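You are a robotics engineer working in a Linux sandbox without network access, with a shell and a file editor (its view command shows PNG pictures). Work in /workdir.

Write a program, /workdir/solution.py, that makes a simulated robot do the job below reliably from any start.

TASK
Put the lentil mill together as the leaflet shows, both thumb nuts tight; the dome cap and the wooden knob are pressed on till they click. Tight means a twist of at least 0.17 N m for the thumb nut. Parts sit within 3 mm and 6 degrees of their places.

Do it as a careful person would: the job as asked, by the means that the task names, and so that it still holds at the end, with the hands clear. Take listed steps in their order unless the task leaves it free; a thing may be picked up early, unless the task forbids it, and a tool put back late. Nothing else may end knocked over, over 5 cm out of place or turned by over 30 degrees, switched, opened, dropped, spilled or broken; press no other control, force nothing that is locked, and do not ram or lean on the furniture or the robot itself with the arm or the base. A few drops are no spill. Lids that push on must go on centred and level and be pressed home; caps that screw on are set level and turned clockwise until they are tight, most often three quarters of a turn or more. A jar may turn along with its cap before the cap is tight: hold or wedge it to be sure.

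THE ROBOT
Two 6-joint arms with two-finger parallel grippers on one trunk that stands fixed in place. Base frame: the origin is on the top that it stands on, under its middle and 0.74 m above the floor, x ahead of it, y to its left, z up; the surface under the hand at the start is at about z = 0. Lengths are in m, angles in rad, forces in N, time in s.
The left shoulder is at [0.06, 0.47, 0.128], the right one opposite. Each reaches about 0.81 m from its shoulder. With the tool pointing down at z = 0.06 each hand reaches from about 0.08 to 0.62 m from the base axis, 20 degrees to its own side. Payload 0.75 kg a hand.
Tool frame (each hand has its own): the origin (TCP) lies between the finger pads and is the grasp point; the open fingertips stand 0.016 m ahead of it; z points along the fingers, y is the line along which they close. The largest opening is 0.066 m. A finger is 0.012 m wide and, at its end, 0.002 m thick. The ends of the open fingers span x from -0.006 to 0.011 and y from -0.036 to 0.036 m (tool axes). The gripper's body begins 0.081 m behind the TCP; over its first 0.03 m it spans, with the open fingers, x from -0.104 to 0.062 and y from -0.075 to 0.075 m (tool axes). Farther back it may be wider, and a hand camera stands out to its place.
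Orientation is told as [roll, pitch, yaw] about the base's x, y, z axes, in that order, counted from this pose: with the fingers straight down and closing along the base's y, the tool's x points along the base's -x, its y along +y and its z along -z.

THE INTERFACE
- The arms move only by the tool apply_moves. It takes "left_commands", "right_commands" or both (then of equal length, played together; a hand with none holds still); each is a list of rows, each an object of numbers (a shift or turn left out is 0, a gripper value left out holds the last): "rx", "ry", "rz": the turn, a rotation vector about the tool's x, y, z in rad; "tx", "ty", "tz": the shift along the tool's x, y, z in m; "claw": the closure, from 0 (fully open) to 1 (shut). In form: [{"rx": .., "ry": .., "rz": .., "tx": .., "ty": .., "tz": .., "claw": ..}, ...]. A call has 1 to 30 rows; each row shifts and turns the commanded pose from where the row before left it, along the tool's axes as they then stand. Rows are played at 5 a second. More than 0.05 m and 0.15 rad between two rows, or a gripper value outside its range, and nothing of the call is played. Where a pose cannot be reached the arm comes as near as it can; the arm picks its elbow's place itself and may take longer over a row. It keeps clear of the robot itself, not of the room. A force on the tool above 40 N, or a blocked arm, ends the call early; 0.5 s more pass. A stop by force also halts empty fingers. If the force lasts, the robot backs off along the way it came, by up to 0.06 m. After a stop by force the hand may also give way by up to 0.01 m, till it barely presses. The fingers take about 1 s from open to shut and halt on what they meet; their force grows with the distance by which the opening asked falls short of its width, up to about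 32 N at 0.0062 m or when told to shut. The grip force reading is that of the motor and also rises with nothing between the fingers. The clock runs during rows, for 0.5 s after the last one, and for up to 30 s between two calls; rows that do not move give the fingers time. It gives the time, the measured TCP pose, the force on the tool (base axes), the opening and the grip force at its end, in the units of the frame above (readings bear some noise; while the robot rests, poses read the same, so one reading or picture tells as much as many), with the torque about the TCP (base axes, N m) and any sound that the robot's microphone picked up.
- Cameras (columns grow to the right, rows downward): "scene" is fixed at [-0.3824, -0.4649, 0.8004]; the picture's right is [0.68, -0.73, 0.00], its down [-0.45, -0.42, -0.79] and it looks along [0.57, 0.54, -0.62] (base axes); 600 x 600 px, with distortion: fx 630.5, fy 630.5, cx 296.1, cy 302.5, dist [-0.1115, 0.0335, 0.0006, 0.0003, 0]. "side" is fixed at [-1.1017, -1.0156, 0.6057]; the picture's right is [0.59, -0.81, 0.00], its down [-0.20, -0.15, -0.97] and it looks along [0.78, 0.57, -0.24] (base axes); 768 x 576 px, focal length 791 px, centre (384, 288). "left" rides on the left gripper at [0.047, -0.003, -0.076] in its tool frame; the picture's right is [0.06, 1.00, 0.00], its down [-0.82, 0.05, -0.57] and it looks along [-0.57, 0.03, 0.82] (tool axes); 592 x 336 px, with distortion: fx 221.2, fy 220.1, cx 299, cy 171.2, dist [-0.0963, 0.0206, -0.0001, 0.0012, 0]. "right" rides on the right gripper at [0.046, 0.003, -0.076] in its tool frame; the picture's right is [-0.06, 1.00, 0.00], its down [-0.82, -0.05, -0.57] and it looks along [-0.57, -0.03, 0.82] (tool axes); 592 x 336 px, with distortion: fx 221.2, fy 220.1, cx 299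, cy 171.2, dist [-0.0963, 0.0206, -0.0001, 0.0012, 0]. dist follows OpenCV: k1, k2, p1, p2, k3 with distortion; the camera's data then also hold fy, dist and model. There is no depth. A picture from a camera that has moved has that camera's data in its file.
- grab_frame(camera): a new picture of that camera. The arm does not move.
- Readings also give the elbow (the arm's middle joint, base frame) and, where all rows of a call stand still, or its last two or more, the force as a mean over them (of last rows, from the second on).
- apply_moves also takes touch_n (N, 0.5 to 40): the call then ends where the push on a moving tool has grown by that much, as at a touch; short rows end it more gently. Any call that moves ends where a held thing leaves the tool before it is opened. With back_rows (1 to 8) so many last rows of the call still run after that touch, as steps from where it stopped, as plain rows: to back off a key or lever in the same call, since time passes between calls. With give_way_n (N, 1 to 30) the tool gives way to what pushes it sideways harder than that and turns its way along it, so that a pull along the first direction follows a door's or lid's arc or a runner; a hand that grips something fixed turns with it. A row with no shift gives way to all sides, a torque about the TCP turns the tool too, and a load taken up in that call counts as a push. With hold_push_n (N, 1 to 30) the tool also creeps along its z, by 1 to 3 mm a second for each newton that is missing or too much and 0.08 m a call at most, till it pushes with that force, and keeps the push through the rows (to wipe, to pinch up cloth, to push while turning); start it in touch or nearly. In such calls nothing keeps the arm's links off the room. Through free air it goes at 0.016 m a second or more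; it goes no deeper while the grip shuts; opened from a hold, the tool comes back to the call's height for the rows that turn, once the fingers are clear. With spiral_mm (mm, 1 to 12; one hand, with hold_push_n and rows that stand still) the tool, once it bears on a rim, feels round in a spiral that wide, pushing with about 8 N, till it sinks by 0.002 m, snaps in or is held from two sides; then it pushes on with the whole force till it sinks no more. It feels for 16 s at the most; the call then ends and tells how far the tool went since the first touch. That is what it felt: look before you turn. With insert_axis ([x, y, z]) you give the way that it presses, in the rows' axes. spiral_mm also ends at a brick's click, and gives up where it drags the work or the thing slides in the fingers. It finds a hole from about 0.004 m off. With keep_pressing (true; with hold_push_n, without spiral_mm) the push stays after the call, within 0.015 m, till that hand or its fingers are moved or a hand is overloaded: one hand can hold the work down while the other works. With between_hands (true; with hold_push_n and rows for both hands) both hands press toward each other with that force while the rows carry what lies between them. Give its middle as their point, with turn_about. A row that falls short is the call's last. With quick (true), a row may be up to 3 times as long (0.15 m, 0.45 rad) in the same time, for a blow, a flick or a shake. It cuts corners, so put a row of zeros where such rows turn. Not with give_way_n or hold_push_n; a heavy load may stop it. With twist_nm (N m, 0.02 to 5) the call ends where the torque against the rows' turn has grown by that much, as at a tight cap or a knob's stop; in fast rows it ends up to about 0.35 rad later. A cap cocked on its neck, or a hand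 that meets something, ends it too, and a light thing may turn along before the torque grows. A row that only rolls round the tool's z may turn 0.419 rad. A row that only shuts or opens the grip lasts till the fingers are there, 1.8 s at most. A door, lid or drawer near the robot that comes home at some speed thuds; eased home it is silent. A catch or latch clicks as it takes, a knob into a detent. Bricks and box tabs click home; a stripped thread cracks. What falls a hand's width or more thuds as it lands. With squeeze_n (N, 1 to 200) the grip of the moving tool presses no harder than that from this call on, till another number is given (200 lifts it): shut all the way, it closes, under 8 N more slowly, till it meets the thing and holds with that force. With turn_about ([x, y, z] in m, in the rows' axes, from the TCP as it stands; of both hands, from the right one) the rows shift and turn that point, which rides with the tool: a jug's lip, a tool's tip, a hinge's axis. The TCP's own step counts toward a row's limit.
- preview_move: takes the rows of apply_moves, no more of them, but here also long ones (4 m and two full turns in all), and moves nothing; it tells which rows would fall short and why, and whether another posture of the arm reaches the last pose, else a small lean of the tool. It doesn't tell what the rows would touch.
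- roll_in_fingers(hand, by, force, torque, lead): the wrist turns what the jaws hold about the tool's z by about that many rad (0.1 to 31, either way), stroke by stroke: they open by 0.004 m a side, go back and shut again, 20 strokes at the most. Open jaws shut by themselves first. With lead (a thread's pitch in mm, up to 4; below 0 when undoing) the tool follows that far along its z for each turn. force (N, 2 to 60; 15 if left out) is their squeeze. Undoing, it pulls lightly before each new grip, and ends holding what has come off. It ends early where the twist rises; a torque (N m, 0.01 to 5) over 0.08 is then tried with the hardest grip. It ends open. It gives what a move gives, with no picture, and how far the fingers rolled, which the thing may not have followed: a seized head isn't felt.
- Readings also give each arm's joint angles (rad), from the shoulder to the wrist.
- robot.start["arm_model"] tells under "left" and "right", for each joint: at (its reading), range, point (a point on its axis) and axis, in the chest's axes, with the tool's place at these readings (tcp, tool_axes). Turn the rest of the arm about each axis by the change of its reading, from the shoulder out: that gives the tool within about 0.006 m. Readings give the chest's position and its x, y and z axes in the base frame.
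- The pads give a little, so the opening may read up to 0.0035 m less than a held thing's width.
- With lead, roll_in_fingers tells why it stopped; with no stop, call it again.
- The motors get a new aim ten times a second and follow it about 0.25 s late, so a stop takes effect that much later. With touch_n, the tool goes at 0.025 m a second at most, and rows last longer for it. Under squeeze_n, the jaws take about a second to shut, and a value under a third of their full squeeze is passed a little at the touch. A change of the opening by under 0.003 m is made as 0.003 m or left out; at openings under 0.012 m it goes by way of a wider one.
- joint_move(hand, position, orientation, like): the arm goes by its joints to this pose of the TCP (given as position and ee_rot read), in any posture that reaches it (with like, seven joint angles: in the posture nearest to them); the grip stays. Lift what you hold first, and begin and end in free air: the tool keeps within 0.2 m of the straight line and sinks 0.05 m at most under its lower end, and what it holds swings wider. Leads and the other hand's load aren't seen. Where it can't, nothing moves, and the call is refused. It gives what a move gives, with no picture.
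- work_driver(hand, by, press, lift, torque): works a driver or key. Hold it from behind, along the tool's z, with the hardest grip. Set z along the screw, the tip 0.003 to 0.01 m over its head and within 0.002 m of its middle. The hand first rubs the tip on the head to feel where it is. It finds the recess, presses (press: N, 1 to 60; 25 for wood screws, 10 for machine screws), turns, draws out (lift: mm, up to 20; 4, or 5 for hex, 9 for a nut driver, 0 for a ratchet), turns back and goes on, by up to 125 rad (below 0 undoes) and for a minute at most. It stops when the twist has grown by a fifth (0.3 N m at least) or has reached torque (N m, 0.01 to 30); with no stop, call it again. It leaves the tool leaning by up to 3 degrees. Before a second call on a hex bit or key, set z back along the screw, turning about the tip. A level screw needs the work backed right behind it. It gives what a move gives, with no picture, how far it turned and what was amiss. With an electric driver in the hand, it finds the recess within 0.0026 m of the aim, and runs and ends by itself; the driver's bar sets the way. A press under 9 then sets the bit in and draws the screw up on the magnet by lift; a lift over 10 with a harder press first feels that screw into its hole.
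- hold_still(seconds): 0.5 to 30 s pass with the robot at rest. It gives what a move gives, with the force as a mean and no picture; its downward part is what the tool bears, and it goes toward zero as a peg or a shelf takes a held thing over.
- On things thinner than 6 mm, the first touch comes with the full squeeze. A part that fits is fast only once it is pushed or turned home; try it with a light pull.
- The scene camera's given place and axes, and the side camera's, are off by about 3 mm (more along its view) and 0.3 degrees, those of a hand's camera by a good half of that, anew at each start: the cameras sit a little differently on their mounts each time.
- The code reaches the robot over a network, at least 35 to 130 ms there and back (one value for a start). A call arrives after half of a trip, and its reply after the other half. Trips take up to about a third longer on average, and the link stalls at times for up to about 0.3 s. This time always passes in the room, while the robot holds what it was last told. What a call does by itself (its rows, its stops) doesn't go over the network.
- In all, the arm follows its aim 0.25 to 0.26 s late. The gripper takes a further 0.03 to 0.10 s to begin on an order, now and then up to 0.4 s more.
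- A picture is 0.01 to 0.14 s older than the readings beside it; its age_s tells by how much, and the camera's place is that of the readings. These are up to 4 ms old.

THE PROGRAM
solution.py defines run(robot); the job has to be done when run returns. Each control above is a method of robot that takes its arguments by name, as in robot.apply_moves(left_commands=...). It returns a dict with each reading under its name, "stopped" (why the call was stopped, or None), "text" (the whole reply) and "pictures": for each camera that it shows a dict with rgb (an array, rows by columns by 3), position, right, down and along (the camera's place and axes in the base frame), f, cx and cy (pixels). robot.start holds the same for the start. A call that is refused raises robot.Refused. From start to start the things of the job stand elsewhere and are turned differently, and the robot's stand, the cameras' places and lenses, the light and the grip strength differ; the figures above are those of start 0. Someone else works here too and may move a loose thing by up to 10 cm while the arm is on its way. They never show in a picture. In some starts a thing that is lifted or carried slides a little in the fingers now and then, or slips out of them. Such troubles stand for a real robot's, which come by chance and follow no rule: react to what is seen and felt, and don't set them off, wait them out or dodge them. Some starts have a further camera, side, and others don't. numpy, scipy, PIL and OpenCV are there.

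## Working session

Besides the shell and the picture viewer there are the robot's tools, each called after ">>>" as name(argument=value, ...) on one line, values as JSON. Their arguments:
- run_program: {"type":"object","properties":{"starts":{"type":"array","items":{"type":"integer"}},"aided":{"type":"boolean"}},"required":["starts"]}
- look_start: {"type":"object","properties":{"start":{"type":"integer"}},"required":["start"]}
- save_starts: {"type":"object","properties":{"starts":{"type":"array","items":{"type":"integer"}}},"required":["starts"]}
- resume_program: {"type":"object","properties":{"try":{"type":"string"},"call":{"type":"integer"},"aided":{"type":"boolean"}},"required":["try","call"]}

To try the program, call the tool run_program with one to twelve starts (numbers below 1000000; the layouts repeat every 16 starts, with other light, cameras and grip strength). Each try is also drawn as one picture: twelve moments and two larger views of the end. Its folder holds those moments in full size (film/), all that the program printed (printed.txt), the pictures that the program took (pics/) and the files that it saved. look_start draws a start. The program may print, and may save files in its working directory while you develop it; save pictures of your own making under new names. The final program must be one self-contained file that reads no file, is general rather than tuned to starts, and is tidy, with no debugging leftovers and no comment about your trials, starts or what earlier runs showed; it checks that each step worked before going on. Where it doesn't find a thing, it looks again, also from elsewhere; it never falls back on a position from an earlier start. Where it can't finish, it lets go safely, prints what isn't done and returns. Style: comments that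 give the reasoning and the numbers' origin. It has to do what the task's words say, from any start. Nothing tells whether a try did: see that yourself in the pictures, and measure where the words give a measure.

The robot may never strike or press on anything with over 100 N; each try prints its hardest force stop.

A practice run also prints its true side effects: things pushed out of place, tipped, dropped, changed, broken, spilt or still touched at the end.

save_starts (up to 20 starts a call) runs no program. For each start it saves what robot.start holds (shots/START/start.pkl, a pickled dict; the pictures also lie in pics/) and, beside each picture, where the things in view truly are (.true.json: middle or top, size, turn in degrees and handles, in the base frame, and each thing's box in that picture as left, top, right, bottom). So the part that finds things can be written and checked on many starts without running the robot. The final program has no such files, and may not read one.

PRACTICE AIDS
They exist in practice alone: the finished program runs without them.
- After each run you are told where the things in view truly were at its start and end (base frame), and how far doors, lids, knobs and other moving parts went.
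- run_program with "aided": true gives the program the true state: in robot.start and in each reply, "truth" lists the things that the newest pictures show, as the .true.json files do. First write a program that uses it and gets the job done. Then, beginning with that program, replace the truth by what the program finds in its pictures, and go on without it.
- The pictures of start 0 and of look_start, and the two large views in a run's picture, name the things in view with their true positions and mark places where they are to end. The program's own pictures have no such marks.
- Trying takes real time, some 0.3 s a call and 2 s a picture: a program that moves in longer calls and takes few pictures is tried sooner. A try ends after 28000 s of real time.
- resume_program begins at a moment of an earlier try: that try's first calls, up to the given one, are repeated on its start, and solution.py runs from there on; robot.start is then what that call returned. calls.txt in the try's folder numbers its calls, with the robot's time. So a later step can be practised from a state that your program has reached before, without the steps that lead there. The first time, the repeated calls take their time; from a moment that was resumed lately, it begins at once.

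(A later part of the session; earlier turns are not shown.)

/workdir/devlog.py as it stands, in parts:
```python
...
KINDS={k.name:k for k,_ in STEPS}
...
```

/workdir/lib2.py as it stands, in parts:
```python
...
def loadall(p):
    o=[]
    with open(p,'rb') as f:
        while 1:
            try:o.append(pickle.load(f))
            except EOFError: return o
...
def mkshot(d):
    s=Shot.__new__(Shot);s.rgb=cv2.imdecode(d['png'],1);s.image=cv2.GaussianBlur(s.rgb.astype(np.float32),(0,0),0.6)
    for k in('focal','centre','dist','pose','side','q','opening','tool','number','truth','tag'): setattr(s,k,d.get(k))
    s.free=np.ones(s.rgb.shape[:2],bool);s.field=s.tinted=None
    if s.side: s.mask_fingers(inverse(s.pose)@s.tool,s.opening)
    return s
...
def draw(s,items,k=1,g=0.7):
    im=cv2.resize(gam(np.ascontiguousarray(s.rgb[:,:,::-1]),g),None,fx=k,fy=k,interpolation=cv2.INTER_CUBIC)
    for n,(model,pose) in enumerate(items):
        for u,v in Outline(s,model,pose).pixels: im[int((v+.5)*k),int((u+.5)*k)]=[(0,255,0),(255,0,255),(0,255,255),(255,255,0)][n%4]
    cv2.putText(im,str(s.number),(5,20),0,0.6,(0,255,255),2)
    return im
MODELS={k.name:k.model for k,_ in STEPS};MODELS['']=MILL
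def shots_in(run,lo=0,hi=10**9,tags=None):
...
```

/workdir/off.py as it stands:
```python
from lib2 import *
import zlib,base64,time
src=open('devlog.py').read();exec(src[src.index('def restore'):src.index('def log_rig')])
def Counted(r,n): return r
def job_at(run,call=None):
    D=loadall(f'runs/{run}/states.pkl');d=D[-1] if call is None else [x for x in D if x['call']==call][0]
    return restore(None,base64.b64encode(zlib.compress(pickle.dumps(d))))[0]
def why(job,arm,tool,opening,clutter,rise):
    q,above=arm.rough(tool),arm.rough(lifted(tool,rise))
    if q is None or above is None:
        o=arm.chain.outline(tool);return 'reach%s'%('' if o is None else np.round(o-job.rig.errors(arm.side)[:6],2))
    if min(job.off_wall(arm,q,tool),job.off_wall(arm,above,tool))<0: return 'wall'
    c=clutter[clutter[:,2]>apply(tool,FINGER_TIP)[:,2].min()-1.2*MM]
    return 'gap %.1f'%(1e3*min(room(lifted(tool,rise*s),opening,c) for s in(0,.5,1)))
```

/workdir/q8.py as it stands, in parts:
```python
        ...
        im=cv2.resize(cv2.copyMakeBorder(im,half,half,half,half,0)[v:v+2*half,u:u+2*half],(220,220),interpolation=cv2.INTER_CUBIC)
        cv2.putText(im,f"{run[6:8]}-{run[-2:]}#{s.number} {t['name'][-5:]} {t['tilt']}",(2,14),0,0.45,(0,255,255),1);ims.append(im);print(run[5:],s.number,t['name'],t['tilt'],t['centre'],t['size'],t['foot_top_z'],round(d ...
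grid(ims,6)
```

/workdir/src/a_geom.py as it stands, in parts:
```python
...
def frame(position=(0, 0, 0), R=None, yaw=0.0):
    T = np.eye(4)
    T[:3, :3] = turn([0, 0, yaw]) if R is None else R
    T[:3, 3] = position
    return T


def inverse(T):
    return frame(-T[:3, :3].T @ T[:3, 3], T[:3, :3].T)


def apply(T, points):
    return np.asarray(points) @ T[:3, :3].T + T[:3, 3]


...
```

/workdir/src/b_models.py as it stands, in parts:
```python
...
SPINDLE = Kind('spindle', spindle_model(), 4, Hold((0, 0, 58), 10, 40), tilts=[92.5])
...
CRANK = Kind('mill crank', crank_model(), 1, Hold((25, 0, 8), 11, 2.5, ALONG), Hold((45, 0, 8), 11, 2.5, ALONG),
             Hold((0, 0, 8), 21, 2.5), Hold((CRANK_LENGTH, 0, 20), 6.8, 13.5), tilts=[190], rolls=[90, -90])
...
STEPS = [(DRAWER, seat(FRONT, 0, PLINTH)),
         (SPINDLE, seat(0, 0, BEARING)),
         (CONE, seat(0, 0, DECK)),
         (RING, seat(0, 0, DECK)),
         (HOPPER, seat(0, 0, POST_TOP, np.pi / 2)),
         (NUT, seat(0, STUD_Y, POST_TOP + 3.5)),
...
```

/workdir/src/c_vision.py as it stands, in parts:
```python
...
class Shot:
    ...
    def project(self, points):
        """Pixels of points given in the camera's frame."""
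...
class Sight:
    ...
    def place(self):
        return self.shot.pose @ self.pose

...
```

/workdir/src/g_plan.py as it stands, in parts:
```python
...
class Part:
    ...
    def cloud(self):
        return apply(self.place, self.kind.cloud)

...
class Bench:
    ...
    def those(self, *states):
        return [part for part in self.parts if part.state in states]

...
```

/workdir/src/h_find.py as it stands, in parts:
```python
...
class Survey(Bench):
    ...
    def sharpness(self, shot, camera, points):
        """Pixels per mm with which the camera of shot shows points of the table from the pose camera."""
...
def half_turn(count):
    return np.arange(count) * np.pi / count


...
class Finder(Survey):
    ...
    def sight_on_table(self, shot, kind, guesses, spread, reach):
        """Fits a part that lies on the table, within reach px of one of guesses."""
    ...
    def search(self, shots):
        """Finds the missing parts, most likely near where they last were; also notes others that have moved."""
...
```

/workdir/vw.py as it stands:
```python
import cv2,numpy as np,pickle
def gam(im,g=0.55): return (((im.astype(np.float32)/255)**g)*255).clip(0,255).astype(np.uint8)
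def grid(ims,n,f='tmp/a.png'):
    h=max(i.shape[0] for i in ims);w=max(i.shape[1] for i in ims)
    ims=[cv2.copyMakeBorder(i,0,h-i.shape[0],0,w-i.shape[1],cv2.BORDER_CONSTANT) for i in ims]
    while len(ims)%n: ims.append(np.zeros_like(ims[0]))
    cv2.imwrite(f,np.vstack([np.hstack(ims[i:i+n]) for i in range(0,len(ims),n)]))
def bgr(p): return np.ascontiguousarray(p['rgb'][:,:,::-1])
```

```bash
cd /workdir && awk '/TEST mill crank/{f=1} f' runs/029_start41/dev.txt | grep -vE "search|tour|CHECK" | cut -c1-190 | head -34; echo; awk '/TEST mill crank/{f=1} f' runs/029_start42/dev.txt | grep -vE "search|tour|CHECK" | cut -c1-190 | head -14; cat v1.py
```

```text
TEST mill crank [148.6 -66.6  96.1]
STEP mill crank missing 1 531.2
found 5 ring(304,-120)0.71/0.6 spindle(406,-73)0.70/0.4 hopper(304,425)0.70/0.4 drawer(236,232)0.69/0.5 crank(219,-112)0.50/2.3^110 cap(233,-244)0.76/1.2 cone(233,103)0.76/0.4 nut(209,21)0.7
ROUND mill crank loose 2 587.4
  shift mill crank left [0. 0. 8.] 0.021 0.039 4.441 [171.1 -18. ]
   #91 loose 0.62 251 [ 220.2 -111.4   13. ] -142  T[199, -139, 9] -144 114
   arrive [ 1.  -0.4  0.3] [-0.1 -2.7  0.1]
   opening 19.5 21.0 33.5
   #92 held 0.39 248 [ 221.6 -113.4   13. ] -141 [ -1.9   0.7   1.7  -3.4  -1.  -14.1] T[200, -141, 9] -143 115
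   #93 held 0.53 249 [170.3 -19.9  55.5] -178 [-0.   0.1  0.   0.3  0.6  1. ] T[137, -23, 45] 175 151
   set down [-0.3  0.   1.7  5.9  0.3  1.2]
ROUND mill crank missing 3 647.8
found 3 drawer(236,232)0.70/0.4 spindle(406,-73)0.70/0.4 ring(304,-120)0.70/0.4 hopper(304,425)0.70/0.4 nut(209,21)0.81/1.1 crank(174,-12)0.49/2.0^90 cone(233,103)0.70/0.4 nut(381,242)0.70/0
ROUND mill crank loose 4 672.8
  shift mill crank right [31.1 -0.8 12.5] 0.025 0.043 5.285 [162.3 -35.9]
   #97 loose 0.56 303 [172.2 -12.7  10.8] 164  T[137, -15, 10] 161 90
   #98 loose 0.49 300 [172.3 -12.4  11.4] 165  T[137, -15, 10] 161 90
   arrive [-0.8 -0.4  1.3] [-0.4 -0.8  6.4]
   opening 3.9 25.043 32.8
TROUBLE the fingers did not close on the mill crank ['advance:2725', 'fetch:2630', 'shift:2585', 'take:2105', 'grasp:2083', 'close_on:2077']
ROUND mill crank missing 5 708.0
found 3 ring(304,-120)0.71/0.6 drawer(236,232)0.70/0.4 spindle(406,-73)0.70/0.4 hopper(304,425)0.70/0.4 nut(209,21)0.80/1.0 crank(172,-15)0.49/1.9^90 cone(233,103)0.70/0.4 nut(381,242)0.70/0
ROUND mill crank loose 6 745.9
  shift mill crank right [31.1 -0.8 12.5] 0.025 0.043 5.302 [162.3 -36. ]
   #102 loose 0.54 314 [170.7 -15.7  10.7] 164  T[136, -18, 10] 161 90
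   #103 loose 0.5 301 [170.7 -15.4  11.2] 165  T[136, -18, 10] 161 90
   arrive [-0.6 -0.2  0.3] [ 1.   0.8 -0.4]
   opening 3.9 25.008 33.0
TROUBLE the fingers did not close on the mill crank ['advance:2725', 'fetch:2630', 'shift:2585', 'take:2105', 'grasp:2083', 'close_on:2077']
ROUND mill crank missing 7 780.9
found 26 hopper(304,425)0.72/1.0 ring(304,-120)0.67/1.6 spindle(405,-73)0.66/1.1 drawer(236,233)0.63/1.7 cone(232,103)0.78/3.1 collar(480,-268)0.75/0.7 nut(209,21)0.73/3.2 nut(380,242)0.72/0
ROUND mill crank loose 8 1064.7
  shift mill crank right [31.1 -0.8 12.5] 0.025 0.043 5.297 [162.3 -35.9]
   #130 loose 0.46 342 [169.5 -18.4  10.9] 165  T[135, -22, 10] 162 90

TEST mill crank [152.6 -61.9 135.9]
STEP mill crank missing 1 1047.2
found 7 ring(438,261)0.70/0.4 hopper(315,395)0.70/0.4 spindle(363,-120)0.70/0.5 drawer(156,149)0.65/1.3 nut(241,182)0.78/1.4 collar(367,254)0.77/0.7 nut(267,-113)0.76/1.0 crank(142,24)0.45/2
ROUND mill crank loose 2 1127.2
  shift mill crank right [31.1 -0.8 12.5] 0.025 0.043 4.808 [206.9 -67.8]
   #128 loose 0.43 305 [140.8  24.8   8.5] -64  T[171, 1, 10] -67 90
   #129 loose 0.41 307 [141.2  24.6   9.1] -64  T[171, 1, 10] -67 90
   arrive [1.1 1.7 0.8] [ 7.1 -1.1 -1.2]
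   arrive [-0.5 -0.3  0.9] [-4.5  1.9  3.2]
   opening 4.1 25.076 30.2
TROUBLE the fingers did not close on the mill crank ['advance:2725', 'fetch:2630', 'shift:2585', 'take:2105', 'grasp:2083', 'close_on:2077']
ROUND mill crank missing 3 1156.3
found 20 hopper(315,394)0.80/0.5 ring(439,262)0.72/0.5 spindle(363,-120)0.68/0.6 drawer(156,148)0.63/2.3 collar(364,254)0.78/0.7 nut(241,181)0.77/2.6 cone(280,243)0.73/0.6 crank(287,147)0.43
ROUND mill crank loose 4 1363.8
from lib2 import *
def show(run,nums,k=1,crop=None,g=0.7,models=True):
    D={d['number']:d for d in loadall(f'runs/{run}/shots.pkl') if d['number'] in nums};SG=loadall(f'runs/{run}/sights.pkl');ims=[]
    for n in nums:
        s=mkshot(D[n]);items=[(MODELS[nm] if tag not in('mill','aim') else MILL,p) for num,tag,nm,p,sc in SG if num==n and p is not None and tag not in('mill','aim')] if models else []
        im=draw(s,items,k,g)
        if crop: x0,y0,x1,y1=crop;im=np.ascontiguousarray(im[y0*k:y1*k,x0*k:x1*k]);cv2.putText(im,f'{run[-2:]}#{n}',(5,20),0,0.6,(0,255,255),2)
        ims.append(im)
    return ims
if __name__=='__main__':
    # v1.py k crop cols run:n,n run:n
    k=int(sys.argv[1]);crop=None if sys.argv[2]=='-' else tuple(map(int,sys.argv[2].split(',')));ims=[]
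    for a in sys.argv[4:]:
        run,nums=a.split(':')[:2];ims+=show(run,[int(x) for x in nums.split(',')],k,crop,models=len(a.split(':'))<3)
    grid(ims,int(sys.argv[3]))
```

```bash
cd /workdir && awk '/TEST dome cap/{f=1} /RESULT dome/{f=0} f' runs/029_start43/dev.txt | grep -vE "search|tour|CHECK|ROUND|found|arrive" | cut -c1-170 | head -40; echo; awk '/TEST ring/{f=1} /RESULT ring/{f=0} f' runs/029_start42/dev.txt | grep -vE "search|tour|CHECK|ROUND|found|arrive" | cut -c1-170 | head -40
```

```text
TEST dome cap [240.4  -0.   57. ]
STEP dome cap missing 1 192.4
  shift dome cap right [0. 0. 6.] 0.017 0.035 1.788 [216.5 -53.9]
   #32 loose 0.54 172 [237.8 -47.    8.5] 93  T[235, -38, 8] 2 90
   opening 15.8 17.0 28.9
   #33 held 0.61 95 [236.4 -46.6   8.1] 92 [ 1.2  0.1  0.2 -0.   1.5 21.1] T[234, -38, 9] 3 90
   #34 held 0.55 95 [217.  -56.6  35.8] -59 [  0.   -0.1   0.   -0.    2.5 -12.3] T[219, -62, 37] -151 86
   set down [-0.6  0.5  1.1 -1.1  0.7  1.8]
  shift dome cap right [0. 0. 6.] 0.017 0.035 0.644 [140. -40.]
   #40 loose 0.62 108 [215.  -57.7   7.4] -59  T[217, -63, 8] -149 90
   #41 loose 0.57 108 [214.5 -56.8   7.1] -58  T[217, -63, 8] -149 90
   opening 16.1 17.0 29.3
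   #42 held 0.72 48 [214.9 -55.8   7.5] -61 [ 0.7 -0.4 -0.1  0.1 -0.2 39. ] T[218, -62, 8] -149 89
   #43 held 0.66 47 [142.5 -39.4  28.8] 120 [ 0.2  0.1 -0.  -0.  -0.5 -0.7] T[141, -38, 39] 11 4
   set down [ 0.2  0.1  1.2 -5.2 -3.7  1.7]
  shift dome cap right [0. 0. 6.] 0.017 0.035 0.505 [140.  -0.]
   #49 loose 0.5 103 [134.9 -37.1   8.1] -41  T[138, -39, 7] 11 0
  shift dome cap right [0. 0. 6.] 0.017 0.035 1.058 [140.  -0.]
   #50 loose 0.49 101 [137.3 -35.5   8.6] -60  T[138, -39, 7] 11 0
  shift dome cap right [0. 0. 6.] 0.017 0.035 1.551 [140.  -0.]
   #51 loose 0.38 108 [136.6 -36.1   8.8] -57  T[138, -39, 7] 11 0
   #52 loose 0.39 107 [137.2 -36.5   9. ] -59  T[138, -39, 7] 11 0
   opening 15.9 17.0 28.5
   #53 held 0.33 68 [138.7 -36.5   6.8] -55 [ -1.    1.    0.4   0.1   0.4 -42.1] T[138, -39, 7] 11 0
   SLID 0.232
   #54 held 0.5 60 [135.1   7.2  29. ] 149 [  -4.6   -1.2    6.9    1.1 -328.3   15.9] T[140, 4, 37] -119 97
   set down [  1.1   1.1   1.7   4.9 -14.1   3.8]
  shift dome cap right [0. 0. 6.] 0.017 0.035 1.203 [140. -40.]
   #60 loose 0.66 109 [134.3   1.1   5.8] -29  T[140, -2, 8] -120 90
   #61 loose 0.68 109 [133.4   1.7   5.6] -30  T[140, -2, 8] -120 90
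   opening 15.9 17.0 29.0
   #62 held 0.52 48 [131.4   0.9   6.8] -29 [-0.2 -0.2 -0.8 -0.  -0.3 -2.3] T[139, -3, 9] -119 89
   #63 held 0.72 45 [141.2 -37.3  29.4] 120 [ 1.4 -0.   0.2  0.  -0.4  0.2] T[141, -37, 41] 24 8
   set down [-0.9 -0.3  1.3 -4.1  0.5  3.7]
  plan dome cap 1.127 [array([20.1,  0. ]), array([20.1, 14.6])]
   #69 loose 0.81 76 [140.7 -38.3  -0.9] 0  T[139, -39, 7] 24 0
   opening 15.8 17.0 29.6
   #70 held 0.61 42 [140.5 -36.7  -0.7] 1 [  0.1  -0.6  -0.   -0.1  -0.  -12.8] T[139, -37, 7] 24 0

TEST ring burr [176.3 -45.8  92.1]
STEP ring burr missing 1 736.9
  shift ring burr right [ 0.  0. 15.] 0.048 0.066 0.364 [185.  -48.6]
   #86 loose 0.38 305 [174.2  10.2  17.9] 123  T[181, 10, 10] 4 180
   #87 loose 0.37 302 [174.2  10.3  18. ] 168  T[181, 10, 10] 4 180
   opening 46.3 47.8 29.7
   SLID 0.181
   turned 0.267 0.271 53
   #88 held 0.37 224 [170.3   8.8  19.4] 22 [-2.3 -0.3 -1.2 -0.   9.7 -9. ] T[176, 10, 10] 5 180
   turned 0.393 0.393 49
   #89 held 0.47 225 [182.  -50.7  47.9] 121 [-0.1 -0.2  0.5 -4.2  4.3  3.6] T[182, -43, 48] -150 90
   set down [ 0.1  1.1  1.1  3.7 -6.6 -1.3]
   tight route -5.543
  shift ring burr right [ 0.  0. 15.] 0.048 0.066 0.58 [185.  -48.6]
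   tight route -3.587
   #94 loose 0.41 313 [168.6 -20.8  18.3] -152  T[175, -21, 10] -151 180
   #95 loose 0.4 316 [168.5 -20.6  17.8] -126  T[175, -21, 10] -151 180
   opening 46.3 47.8 29.8
   turned 0.183 0.21 65
   #96 held 0.23 239 [168.9 -22.4  17.2] -115 [-0.2 -0.5 -0.1  0.7 -3.3  2.3] T[174, -21, 10] -151 180
   SLID 0.244
   turned 0.252 0.252 62
   #97 held 0.42 240 [185.5 -48.3  58. ] 120 [-2.3 -0.4 -0.6 -2.6 13.8  5.5] T[186, -41, 59] 30 88
   set down [ 0.6  0.8  1.8 -0.7 -6.5  0.8]
  shift ring burr right [ 0.  0. 15.] 0.048 0.066 0.57 [185.  -48.6]
   #103 loose 0.43 317 [169.2 -21.2  17.7] -150  T[175, -22, 10] 29 180
   #104 loose 0.42 315 [169.2 -21.5  17.8] -100  T[175, -22, 10] 29 180
   opening 46.3 47.8 29.9
   turned 0.187 0.187 62
   #105 held 0.23 242 [167.5 -24.5  17.1] -134 [-0.4 -0.5 -0.4 -0.6 -0.7 -3.7] T[172, -23, 10] 30 180
   !! stopped in row 5 (right hand): the held thing left the tool; the commanded pose is now the measured one
TROUBLE stopped in row 5 (right hand): the held thing left the tool; the commanded pose is now the measured one ['advance:2725', 'fetch:2630', 'shift:2586', 'set_down:212
   DROPPED ring burr [164.5 -29.   74. ]
  plan ring burr 0.136 [array([   0. , -132.4]), array([  0. , -14.6])]
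   #109 loose 0.61 307 [231.3 -32.8   1.2] -133  T[238, -34, 10] 152 0
  plan ring burr 0.044 [array([   0. , -132.6]), array([0. , 0.4])]
   #110 loose 0.59 312 [231.3 -32.6   1.2] 61  T[238, -34, 10] 152 0
  plan ring burr 0.139 [array([   0. , -134.3]), array([  0. , -14.6])]
   #111 loose 0.6 306 [231.2 -32.6   1.2] -133  T[238, -34, 10] 152 0
  plan ring burr 0.045 [array([   0. , -133.1]), array([0. , 0.4])]
```

```bash
cd /workdir && export PYTHONPATH=/workdir:$PYTHONPATH OPENBLAS_NUM_THREADS=1; for r in runs/028*; do grep -c "plan ring" $r/dev.txt; done | tr '\n' ' '; python3 v1.py 2 200,60,400,260 4 029_start42:86,94,89,97 029_start42:86,94,89,97:x
```

```text
2 1 1 3 0 1 1 1 1 0 0 1 
```

View /workdir/tmp/a.png

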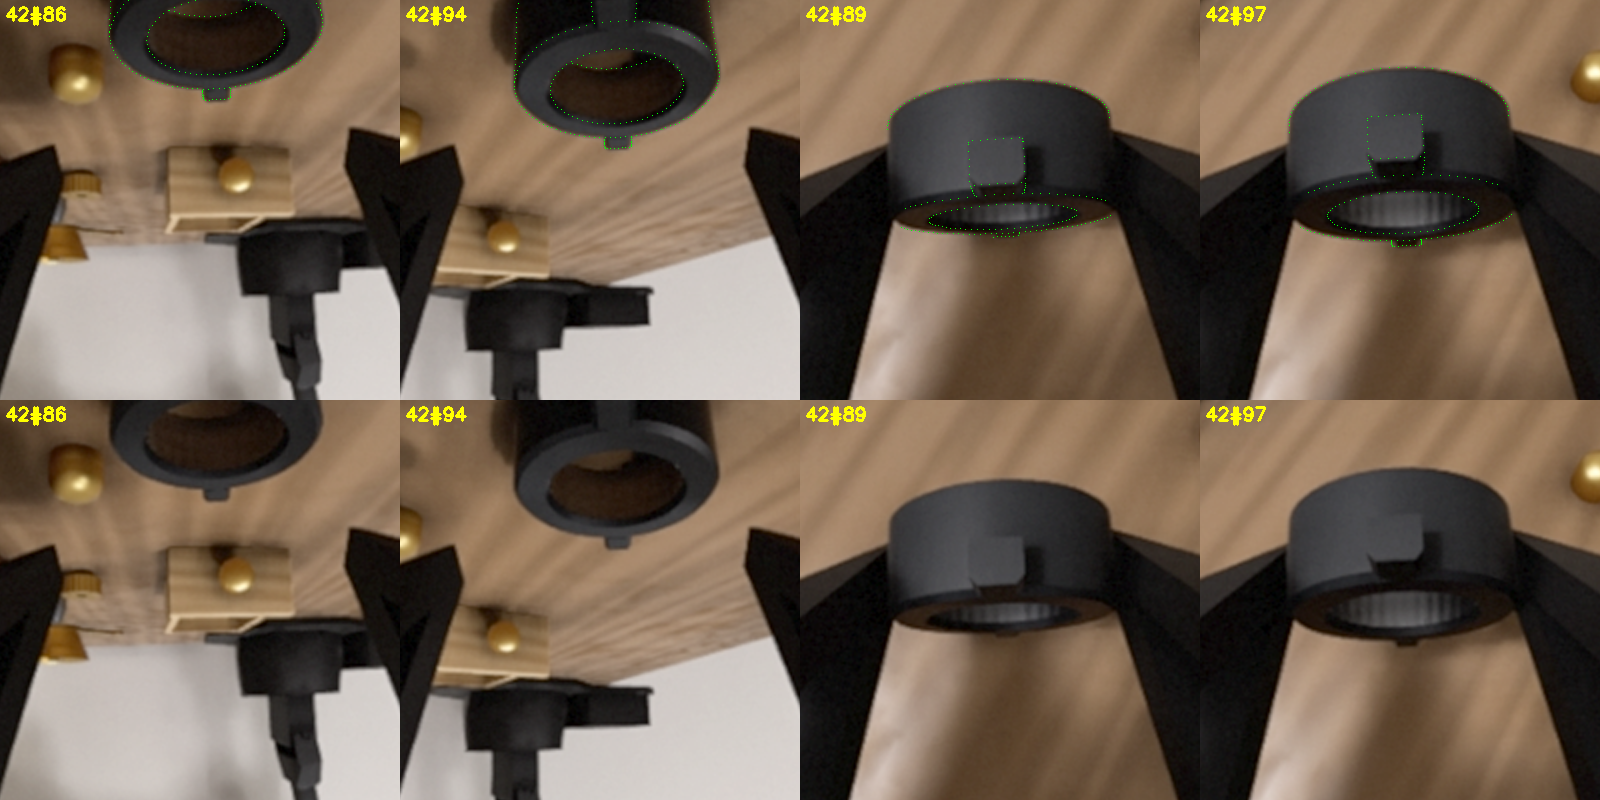

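```bash
cd /workdir && export PYTHONPATH=/workdir:$PYTHONPATH OPENBLAS_NUM_THREADS=1; cat > rv.py <<'E'
# rv.py RUNGLOB kindword : for close tour shots, fit every rest at the true place
from off import *
def cases(pat,word,least=1.0):
  for run in sorted(glob.glob('runs/'+pat)):
    run=run[5:];job=job_at(run);seen={}
    for d in loadall(f'runs/{run}/shots.pkl'):
        if d['tag']!='tour' or not d['truth']: continue
        for t in d['truth']:
            if word in t['name'] and t['name'] in KINDS and t['centre'][2]<0.056:
                c=np.array(t['centre']);key=(tuple((c*200).round()),t['tilt']//10)
                if seen.get(key,0)>=2: continue
                s=mkshot(d);c=c-(0.003,0,0)
                if job.sharpness(s,s.pose,c[None])[0]>least and (t['tilt']>5 or ALL): seen[key]=seen.get(key,0)+1;yield run,job,s,t,c
ALL=True
if __name__=='__main__':
  ims=[];ALL=len(sys.argv)>3
  for run,job,s,t,c in cases(sys.argv[1],sys.argv[2]):
    k=KINDS[t['name']];r=[];best=None
    for rest in k.rests:
        yaws=2*half_turn(18 if k not in(SPINDLE,CRANK) else 48) if abs(rest[2,2])<0.99 or k is CRANK else half_turn(12 if k.fold else 1)
        g=job.sight_on_table(s,k,[frame(c*(1,1,0),yaw=y)@rest for y in yaws],0.006,12)
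        r.append('%3.0f: %.2f %3d e%3.0f'%(np.degrees(np.arccos(rest[2,2])),g.score,g.count,(g.score-0.2)*g.count) if g else '-')
        if g and (best is None or (g.score-0.2)*g.count>(best.score-0.2)*best.count): best=g
    print(run[-2:],s.number,'T',t['tilt'],' | '.join(r))
    u,v=s.project(apply(inverse(s.pose),c[None]))[0].astype(int);h=int(np.ptp(k.cloud,axis=0).max()*1e3*0.9)+12;K=4 if h<50 else 2
    im=cv2.copyMakeBorder(draw(s,[(k.model,best.pose)] if best else [],K),h*K,h*K,h*K,h*K,0)[v*K:(v+2*h)*K,u*K:(u+2*h)*K];im=cv2.resize(im,(320,320));cv2.putText(im,f'{run[-2:]}#{s.number}',(5,20),0,0.6,(0,255,255),2);ims.append(im)
  grid(ims[:15],5)
E
python3 rv.py '029_start43' cap all
```

```text
43 30 T 90   0: 0.28 108 e  9 |  90: 0.41 105 e 22 | 180: 0.16 175 e -7
43 31 T 90   0: 0.38 110 e 20 |  90: 0.81 155 e 94 | 180: 0.16 174 e -7
43 37 T 90   0: 0.41 108 e 22 |  90: 0.61 108 e 45 | 180: 0.14 174 e-10
43 38 T 90   0: 0.38 109 e 20 |  90: 0.57 116 e 43 | 180: 0.14 171 e-11
43 47 T 0   0: 0.41 109 e 23 |  90: 0.34 102 e 15 | 180: 0.18 174 e -3
43 48 T 0   0: 0.59 109 e 43 |  90: 0.46 100 e 26 | 180: 0.15 173 e -9
43 58 T 90   0: 0.24 109 e  4 |  90: 0.53 108 e 35 | 180: 0.13 175 e-12
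43 59 T 90   0: 0.42 109 e 24 |  90: 0.63 114 e 49 | 180: 0.17 174 e -5
43 160 T 0   0: 0.68 110 e 53 |  90: 0.42 108 e 24 | 180: 0.17 173 e -4
```

View /workdir/tmp/a.png

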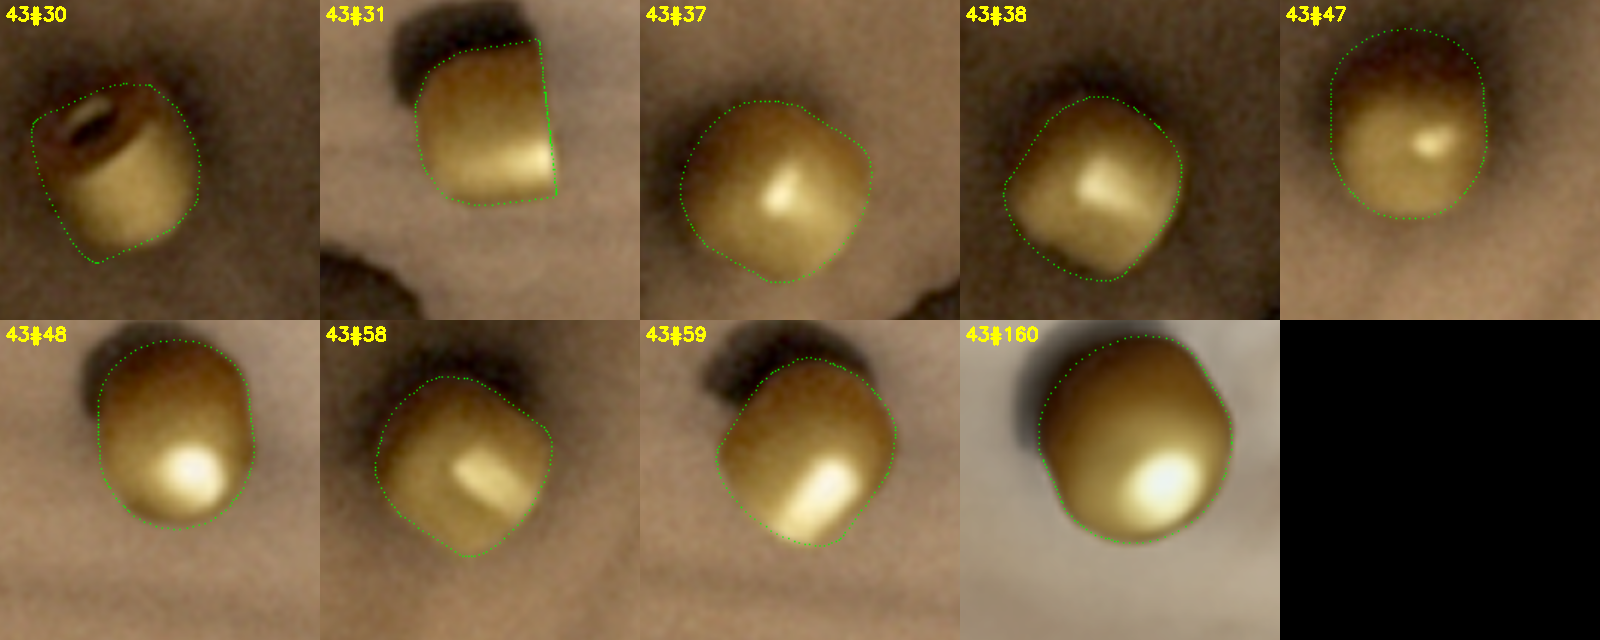

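```bash
cd /workdir && export PYTHONPATH=/workdir:$PYTHONPATH OPENBLAS_NUM_THREADS=1; cat > v2.py <<'E'
# v2.py half cols run:n,n[:x] -> crops centred on the logged sight
from lib2 import *
h=int(sys.argv[1]);ims=[];K=max(1,round(160/h))
for a in sys.argv[3:]:
    run,nums=a.split(':')[:2];nums=[int(x) for x in nums.split(',')];S=shots_in(run,min(nums),max(nums));SG=loadall(f'runs/{run}/sights.pkl')
    for n in nums:
        s=S[n];it=[(MODELS[nm],p,KINDS_[nm]) for num,tag,nm,p,sc in SG if num==n and p is not None and nm for KINDS_ in[{k.name:k for k,_ in STEPS}]]
        u,v=s.project(apply(it[0][1],it[0][2].cloud.mean(0)[None]))[0].astype(int).clip(0,(591,335)) if it else (296,168)
        im=cv2.copyMakeBorder(draw(s,[x[:2] for x in it] if len(a.split(':'))<3 else [],K),h*K,h*K,h*K,h*K,0)[v*K:(v+2*h)*K,u*K:(u+2*h)*K];im=cv2.resize(im,(320,320));cv2.putText(im,f'{run[-2:]}#{n}',(5,20),0,0.6,(0,255,255),2);ims.append(im)
grid(ims,int(sys.argv[2]))
E
python3 v2.py 40 5 029_start43:32,33,34,49,51; cat t12.py
```

```text
from t8 import *
import lib2
def log(*a): pass
lib2.keep=lambda *a,**k:None
def nm(k): return k.name.split()[-1 if k not in(CONE,RING) else 0][:4]
for run in sys.argv[1:]:
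    job,T,truth=load(run);t0=time.time()
    lt=[t for s in T for t in s.truth if 'leaflet' in t['name']][0]
    before=job.leaflet[0,3];job.refine_leaflet([s for s in T if s.tag=='mill'])
    off=job.rig.mill[0,3]-0.345;tx=lt['centre'][0]-0.1+off
    msg=f"leaf {(before-tx)*1e3:.0f}>{(job.leaflet[0,3]-tx)*1e3:.0f}"
    it=iter([s for s in T if s.tag=='tour']);used=[]
    def tour(w,s):
        for x in it: used.append(x);yield x
    job.tour=tour;cl=[];job.close_look=lambda t,n:cl.append(1)
    lib2.log_found=lambda c,s:None
    try: job.search([s for s in T if s.tag=='mill'])
    except Trouble as e: msg+=' '+str(e)
    bad=[]
    for p in job.parts:
        if p.state=='loose':
            t=min([t for t in truth if t[0] is p.kind],key=lambda t:np.linalg.norm(t[1][:2,3]-p.place[:2,3]))[1]
            d=np.linalg.norm(t[:2,3]-p.place[:2,3])*1e3;a=np.degrees(wrap(yaw_of(t)-yaw_of(p.place),2*np.pi/p.kind.fold)) if p.kind.fold else 0
            if d>8 or abs(a)>6: bad.append(f'{nm(p.kind)} {d:.0f} {a:.0f}')
    print(run[-2:],msg,'tour',len(used),'close',len(cl),bad,round(time.time()-t0),flush=True)
```

View /workdir/tmp/a.png

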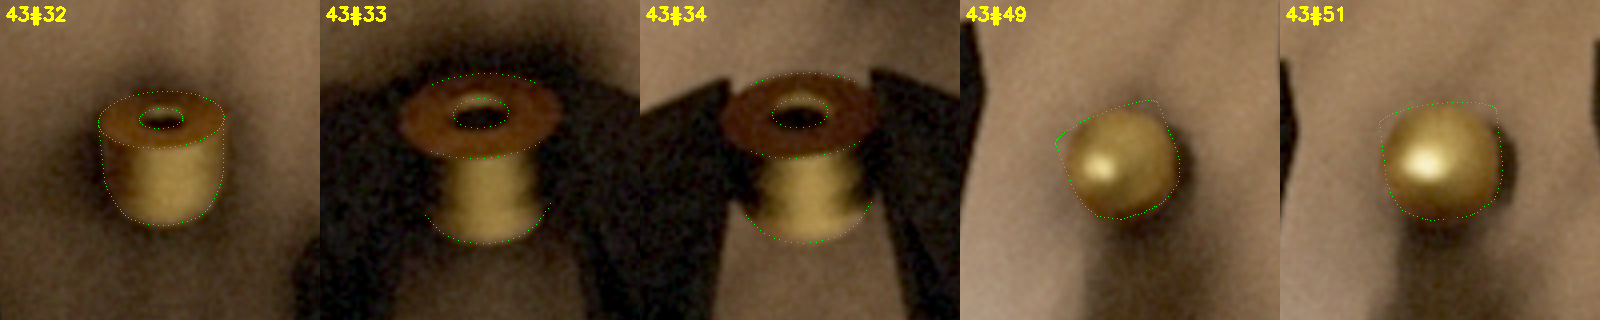

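```bash
cd /workdir && export PYTHONPATH=/workdir:$PYTHONPATH OPENBLAS_NUM_THREADS=1; grep -n -B3 -A12 "#43 held" runs/029_start43/dev.txt | cut -c1-170 | tail -13; cat > rs.py <<'E'
# rs.py run call lo hi : replay a search on logged shots and list the leads of the missing kind
from off import *
import lib2
lib2.keep=lambda *a,**k:None
def replay(run,call,lo,hi,show=True):
    job=job_at(run,call);S=list(shots_in(run,lo,hi,('tour',)).values());it=iter(S);kinds={p.kind for p in job.those('missing')};L=[]
    job.tour=lambda w,s:it;job.close_look=lambda t,n:next(it,None);lib2.log_found=lambda c,s:None
    choose=job.choose
    def spy(leads,parts,targets):
        c=choose(leads,parts,targets);L[:]=[leads,c];return c
    job.choose=spy;t0=time.time()
    try: job.search(())
    except Trouble as e: print(e)
    for k in kinds:
        T=[t for s in S for t in s.truth or [] if t['name']==k.name];print(k.name,'truth',T and (T[-1]['centre'],T[-1]['tilt']),'left',len(list(it)),'%.0fs'%(time.time()-t0))
        for l in sorted([l for l in L[0] if l.kind is k],key=lambda l:-l.evidence)[:8 if show else 0]:
            print('  *'[:2+(l in L[1])].ljust(3),(l.middle*1e3).round(),'^%.0f'%np.degrees(np.arccos(l.place[2,2].clip(-1,1))),'%.2f w%.1f e%.0f'%(l.score,l.weight,l.evidence),[(s.number,round(v[0],1),round(v[1],2),v[2]) for s,v in l.votes.items() if s and v[0]>0.05][-5:])
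    return job,L
if __name__=='__main__': replay(sys.argv[1],*map(int,sys.argv[2:5]))
E
python3 rs.py 029_start43 $(grep -A4 "#43 held" runs/029_start43/dev.txt | grep CHECK | awk '{print $NF}') 44 48
```

```text
78:   #43 held 0.66 47 [142.5 -39.4  28.8] 120 [ 0.2  0.1 -0.  -0.  -0.5 -0.7] T[141, -38, 39] 11 4
79-   set down [ 0.2  0.1  1.2 -5.2 -3.7  1.7]
80-   CHECK dome cap missing 161
81-ROUND dome cap missing 5 321.5
82-   search 0 ['dome cap'] []
83-   tour left [200.   0.] 28.405 38.492
84-   search 1 [] [('ring burr', 80, 19, 99), ('thumb nut', 73, 29, 100), ('dome cap', 65, 32, -1)]
85-   search 2 [] [('thumb nut', 73, 29, 100), ('dome cap', 65, 32, -1)]
86-   search 3 [] [('dome cap', 56, 69, -8)]
87-   search 4 [] [('dome cap', 42, 144, -8)]
88-   search 5 [] []
89-found 5 drawer(396,190)0.70/0.4 hopper(402,390)0.70/0.4 crank(246,-265)0.70/0.4 spindle(350,-132)0.66/0.9 ring(169,-124)0.58/2.0 cone(200,-16)0.75/1.2 nut(270,-88)0.72
90-   CHECK dome cap loose 180
dome cap truth ([0.138, -0.039, 0.007], 0) left 0 9s
  * [142. -39.   9.] ^92 0.46 w2.3 e68 [(44, np.float64(0.3), 0.61, 153), (46, np.float64(0.4), 0.54, 108), (47, np.float64(0.8), 0.35, 107), (48, np.float64(0.8), 0.47, 100)]
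    [139. -40.   7.] ^0 0.47 w2.2 e64 [(44, np.float64(0.3), 0.45, 110), (46, np.float64(0.4), 0.61, 108), (47, np.float64(0.7), 0.26, 109), (48, np.float64(0.8), 0.59, 109)]
    [142. -39.   9.] ^91 0.44 w2.5 e64 [(44, np.float64(0.3), 0.4, 150), (45, np.float64(0.2), 0.6, 73), (46, np.float64(0.4), 0.51, 110), (47, np.float64(0.8), 0.35, 107), (48, np.float64(0.8), 0.46, 100)]
    [139. -40.   7.] ^0 0.46 w2.2 e64 [(44, np.float64(0.3), 0.46, 110), (46, np.float64(0.4), 0.61, 108), (47, np.float64(0.7), 0.26, 109), (48, np.float64(0.8), 0.59, 109)]
    [139. -40.   7.] ^0 0.46 w2.2 e63 [(44, np.float64(0.3), 0.45, 110), (46, np.float64(0.4), 0.61, 108), (47, np.float64(0.7), 0.26, 109), (48, np.float64(0.8), 0.59, 109)]
    [139. -40.   7.] ^0 0.46 w2.2 e62 [(44, np.float64(0.3), 0.46, 110), (46, np.float64(0.4), 0.61, 108), (47, np.float64(0.7), 0.24, 110), (48, np.float64(0.8), 0.59, 109)]
    [137. -37.   9.] ^95 0.38 w2.2 e59 [(44, np.float64(0.3), 0.66, 90), (46, np.float64(0.4), 0.49, 177), (47, np.float64(0.7), 0.29, 172), (48, np.float64(0.8), 0.32, 174)]
    [138. -40.   9.] ^93 0.36 w2.3 e54 [(44, np.float64(0.3), 0.36, 180), (46, np.float64(0.4), 0.29, 152), (47, np.float64(0.8), 0.35, 91), (48, np.float64(0.8), 0.4, 173)]
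```

```bash
cd /workdir && export PYTHONPATH=/workdir:$PYTHONPATH OPENBLAS_NUM_THREADS=1; sed -i 's/round(v\[0\],1),round(v\[1\],2)/round(float(v[0]),1),round(v[1],2)/' rs.py; grep -A3 -B2 "TEST spindle" runs/029_start44/dev.txt | cut -c1-150; python3 rv.py '029_start4[1-4]' spindle
```

```text
   opening 8.4 10.0 33.1
   #44 held 0.6 312 [374.  -78.1  17.4] 2 [-2.2 -0.2  1.4  0.8  1.3 11.6] T[367, -76, 59] -89 0
TEST spindle [162.2  -3.8  76.6]
   CHECK spindle missing 165
STEP spindle missing 1 330.0
   search 0 ['spindle'] []
41 212 T 93   0: 0.17 379 e-11 |  92: 0.48 332 e 94
41 214 T 93   0: 0.24 379 e 15 |  92: 0.49 364 e105
42 63 T 93   0: 0.14 377 e-22 |  92: 0.51 333 e103
42 64 T 93   0: 0.14 376 e-24 |  92: 0.39 373 e 71
42 69 T 93   0: 0.19 386 e -5 |  92: 0.41 375 e 78
42 70 T 93   0: 0.12 349 e-26 |  92: 0.31 345 e 39
43 138 T 93   0: 0.15 376 e-17 |  92: 0.34 390 e 56
43 139 T 93   0: 0.19 379 e -4 |  92: 0.42 330 e 72
44 47 T 93   0: 0.20 384 e -2 |  92: 0.32 332 e 40
44 115 T 93   0: 0.21 383 e  3 |  92: 0.34 383 e 53
44 116 T 93   0: 0.14 353 e-20 |  92: 0.32 390 e 48
```

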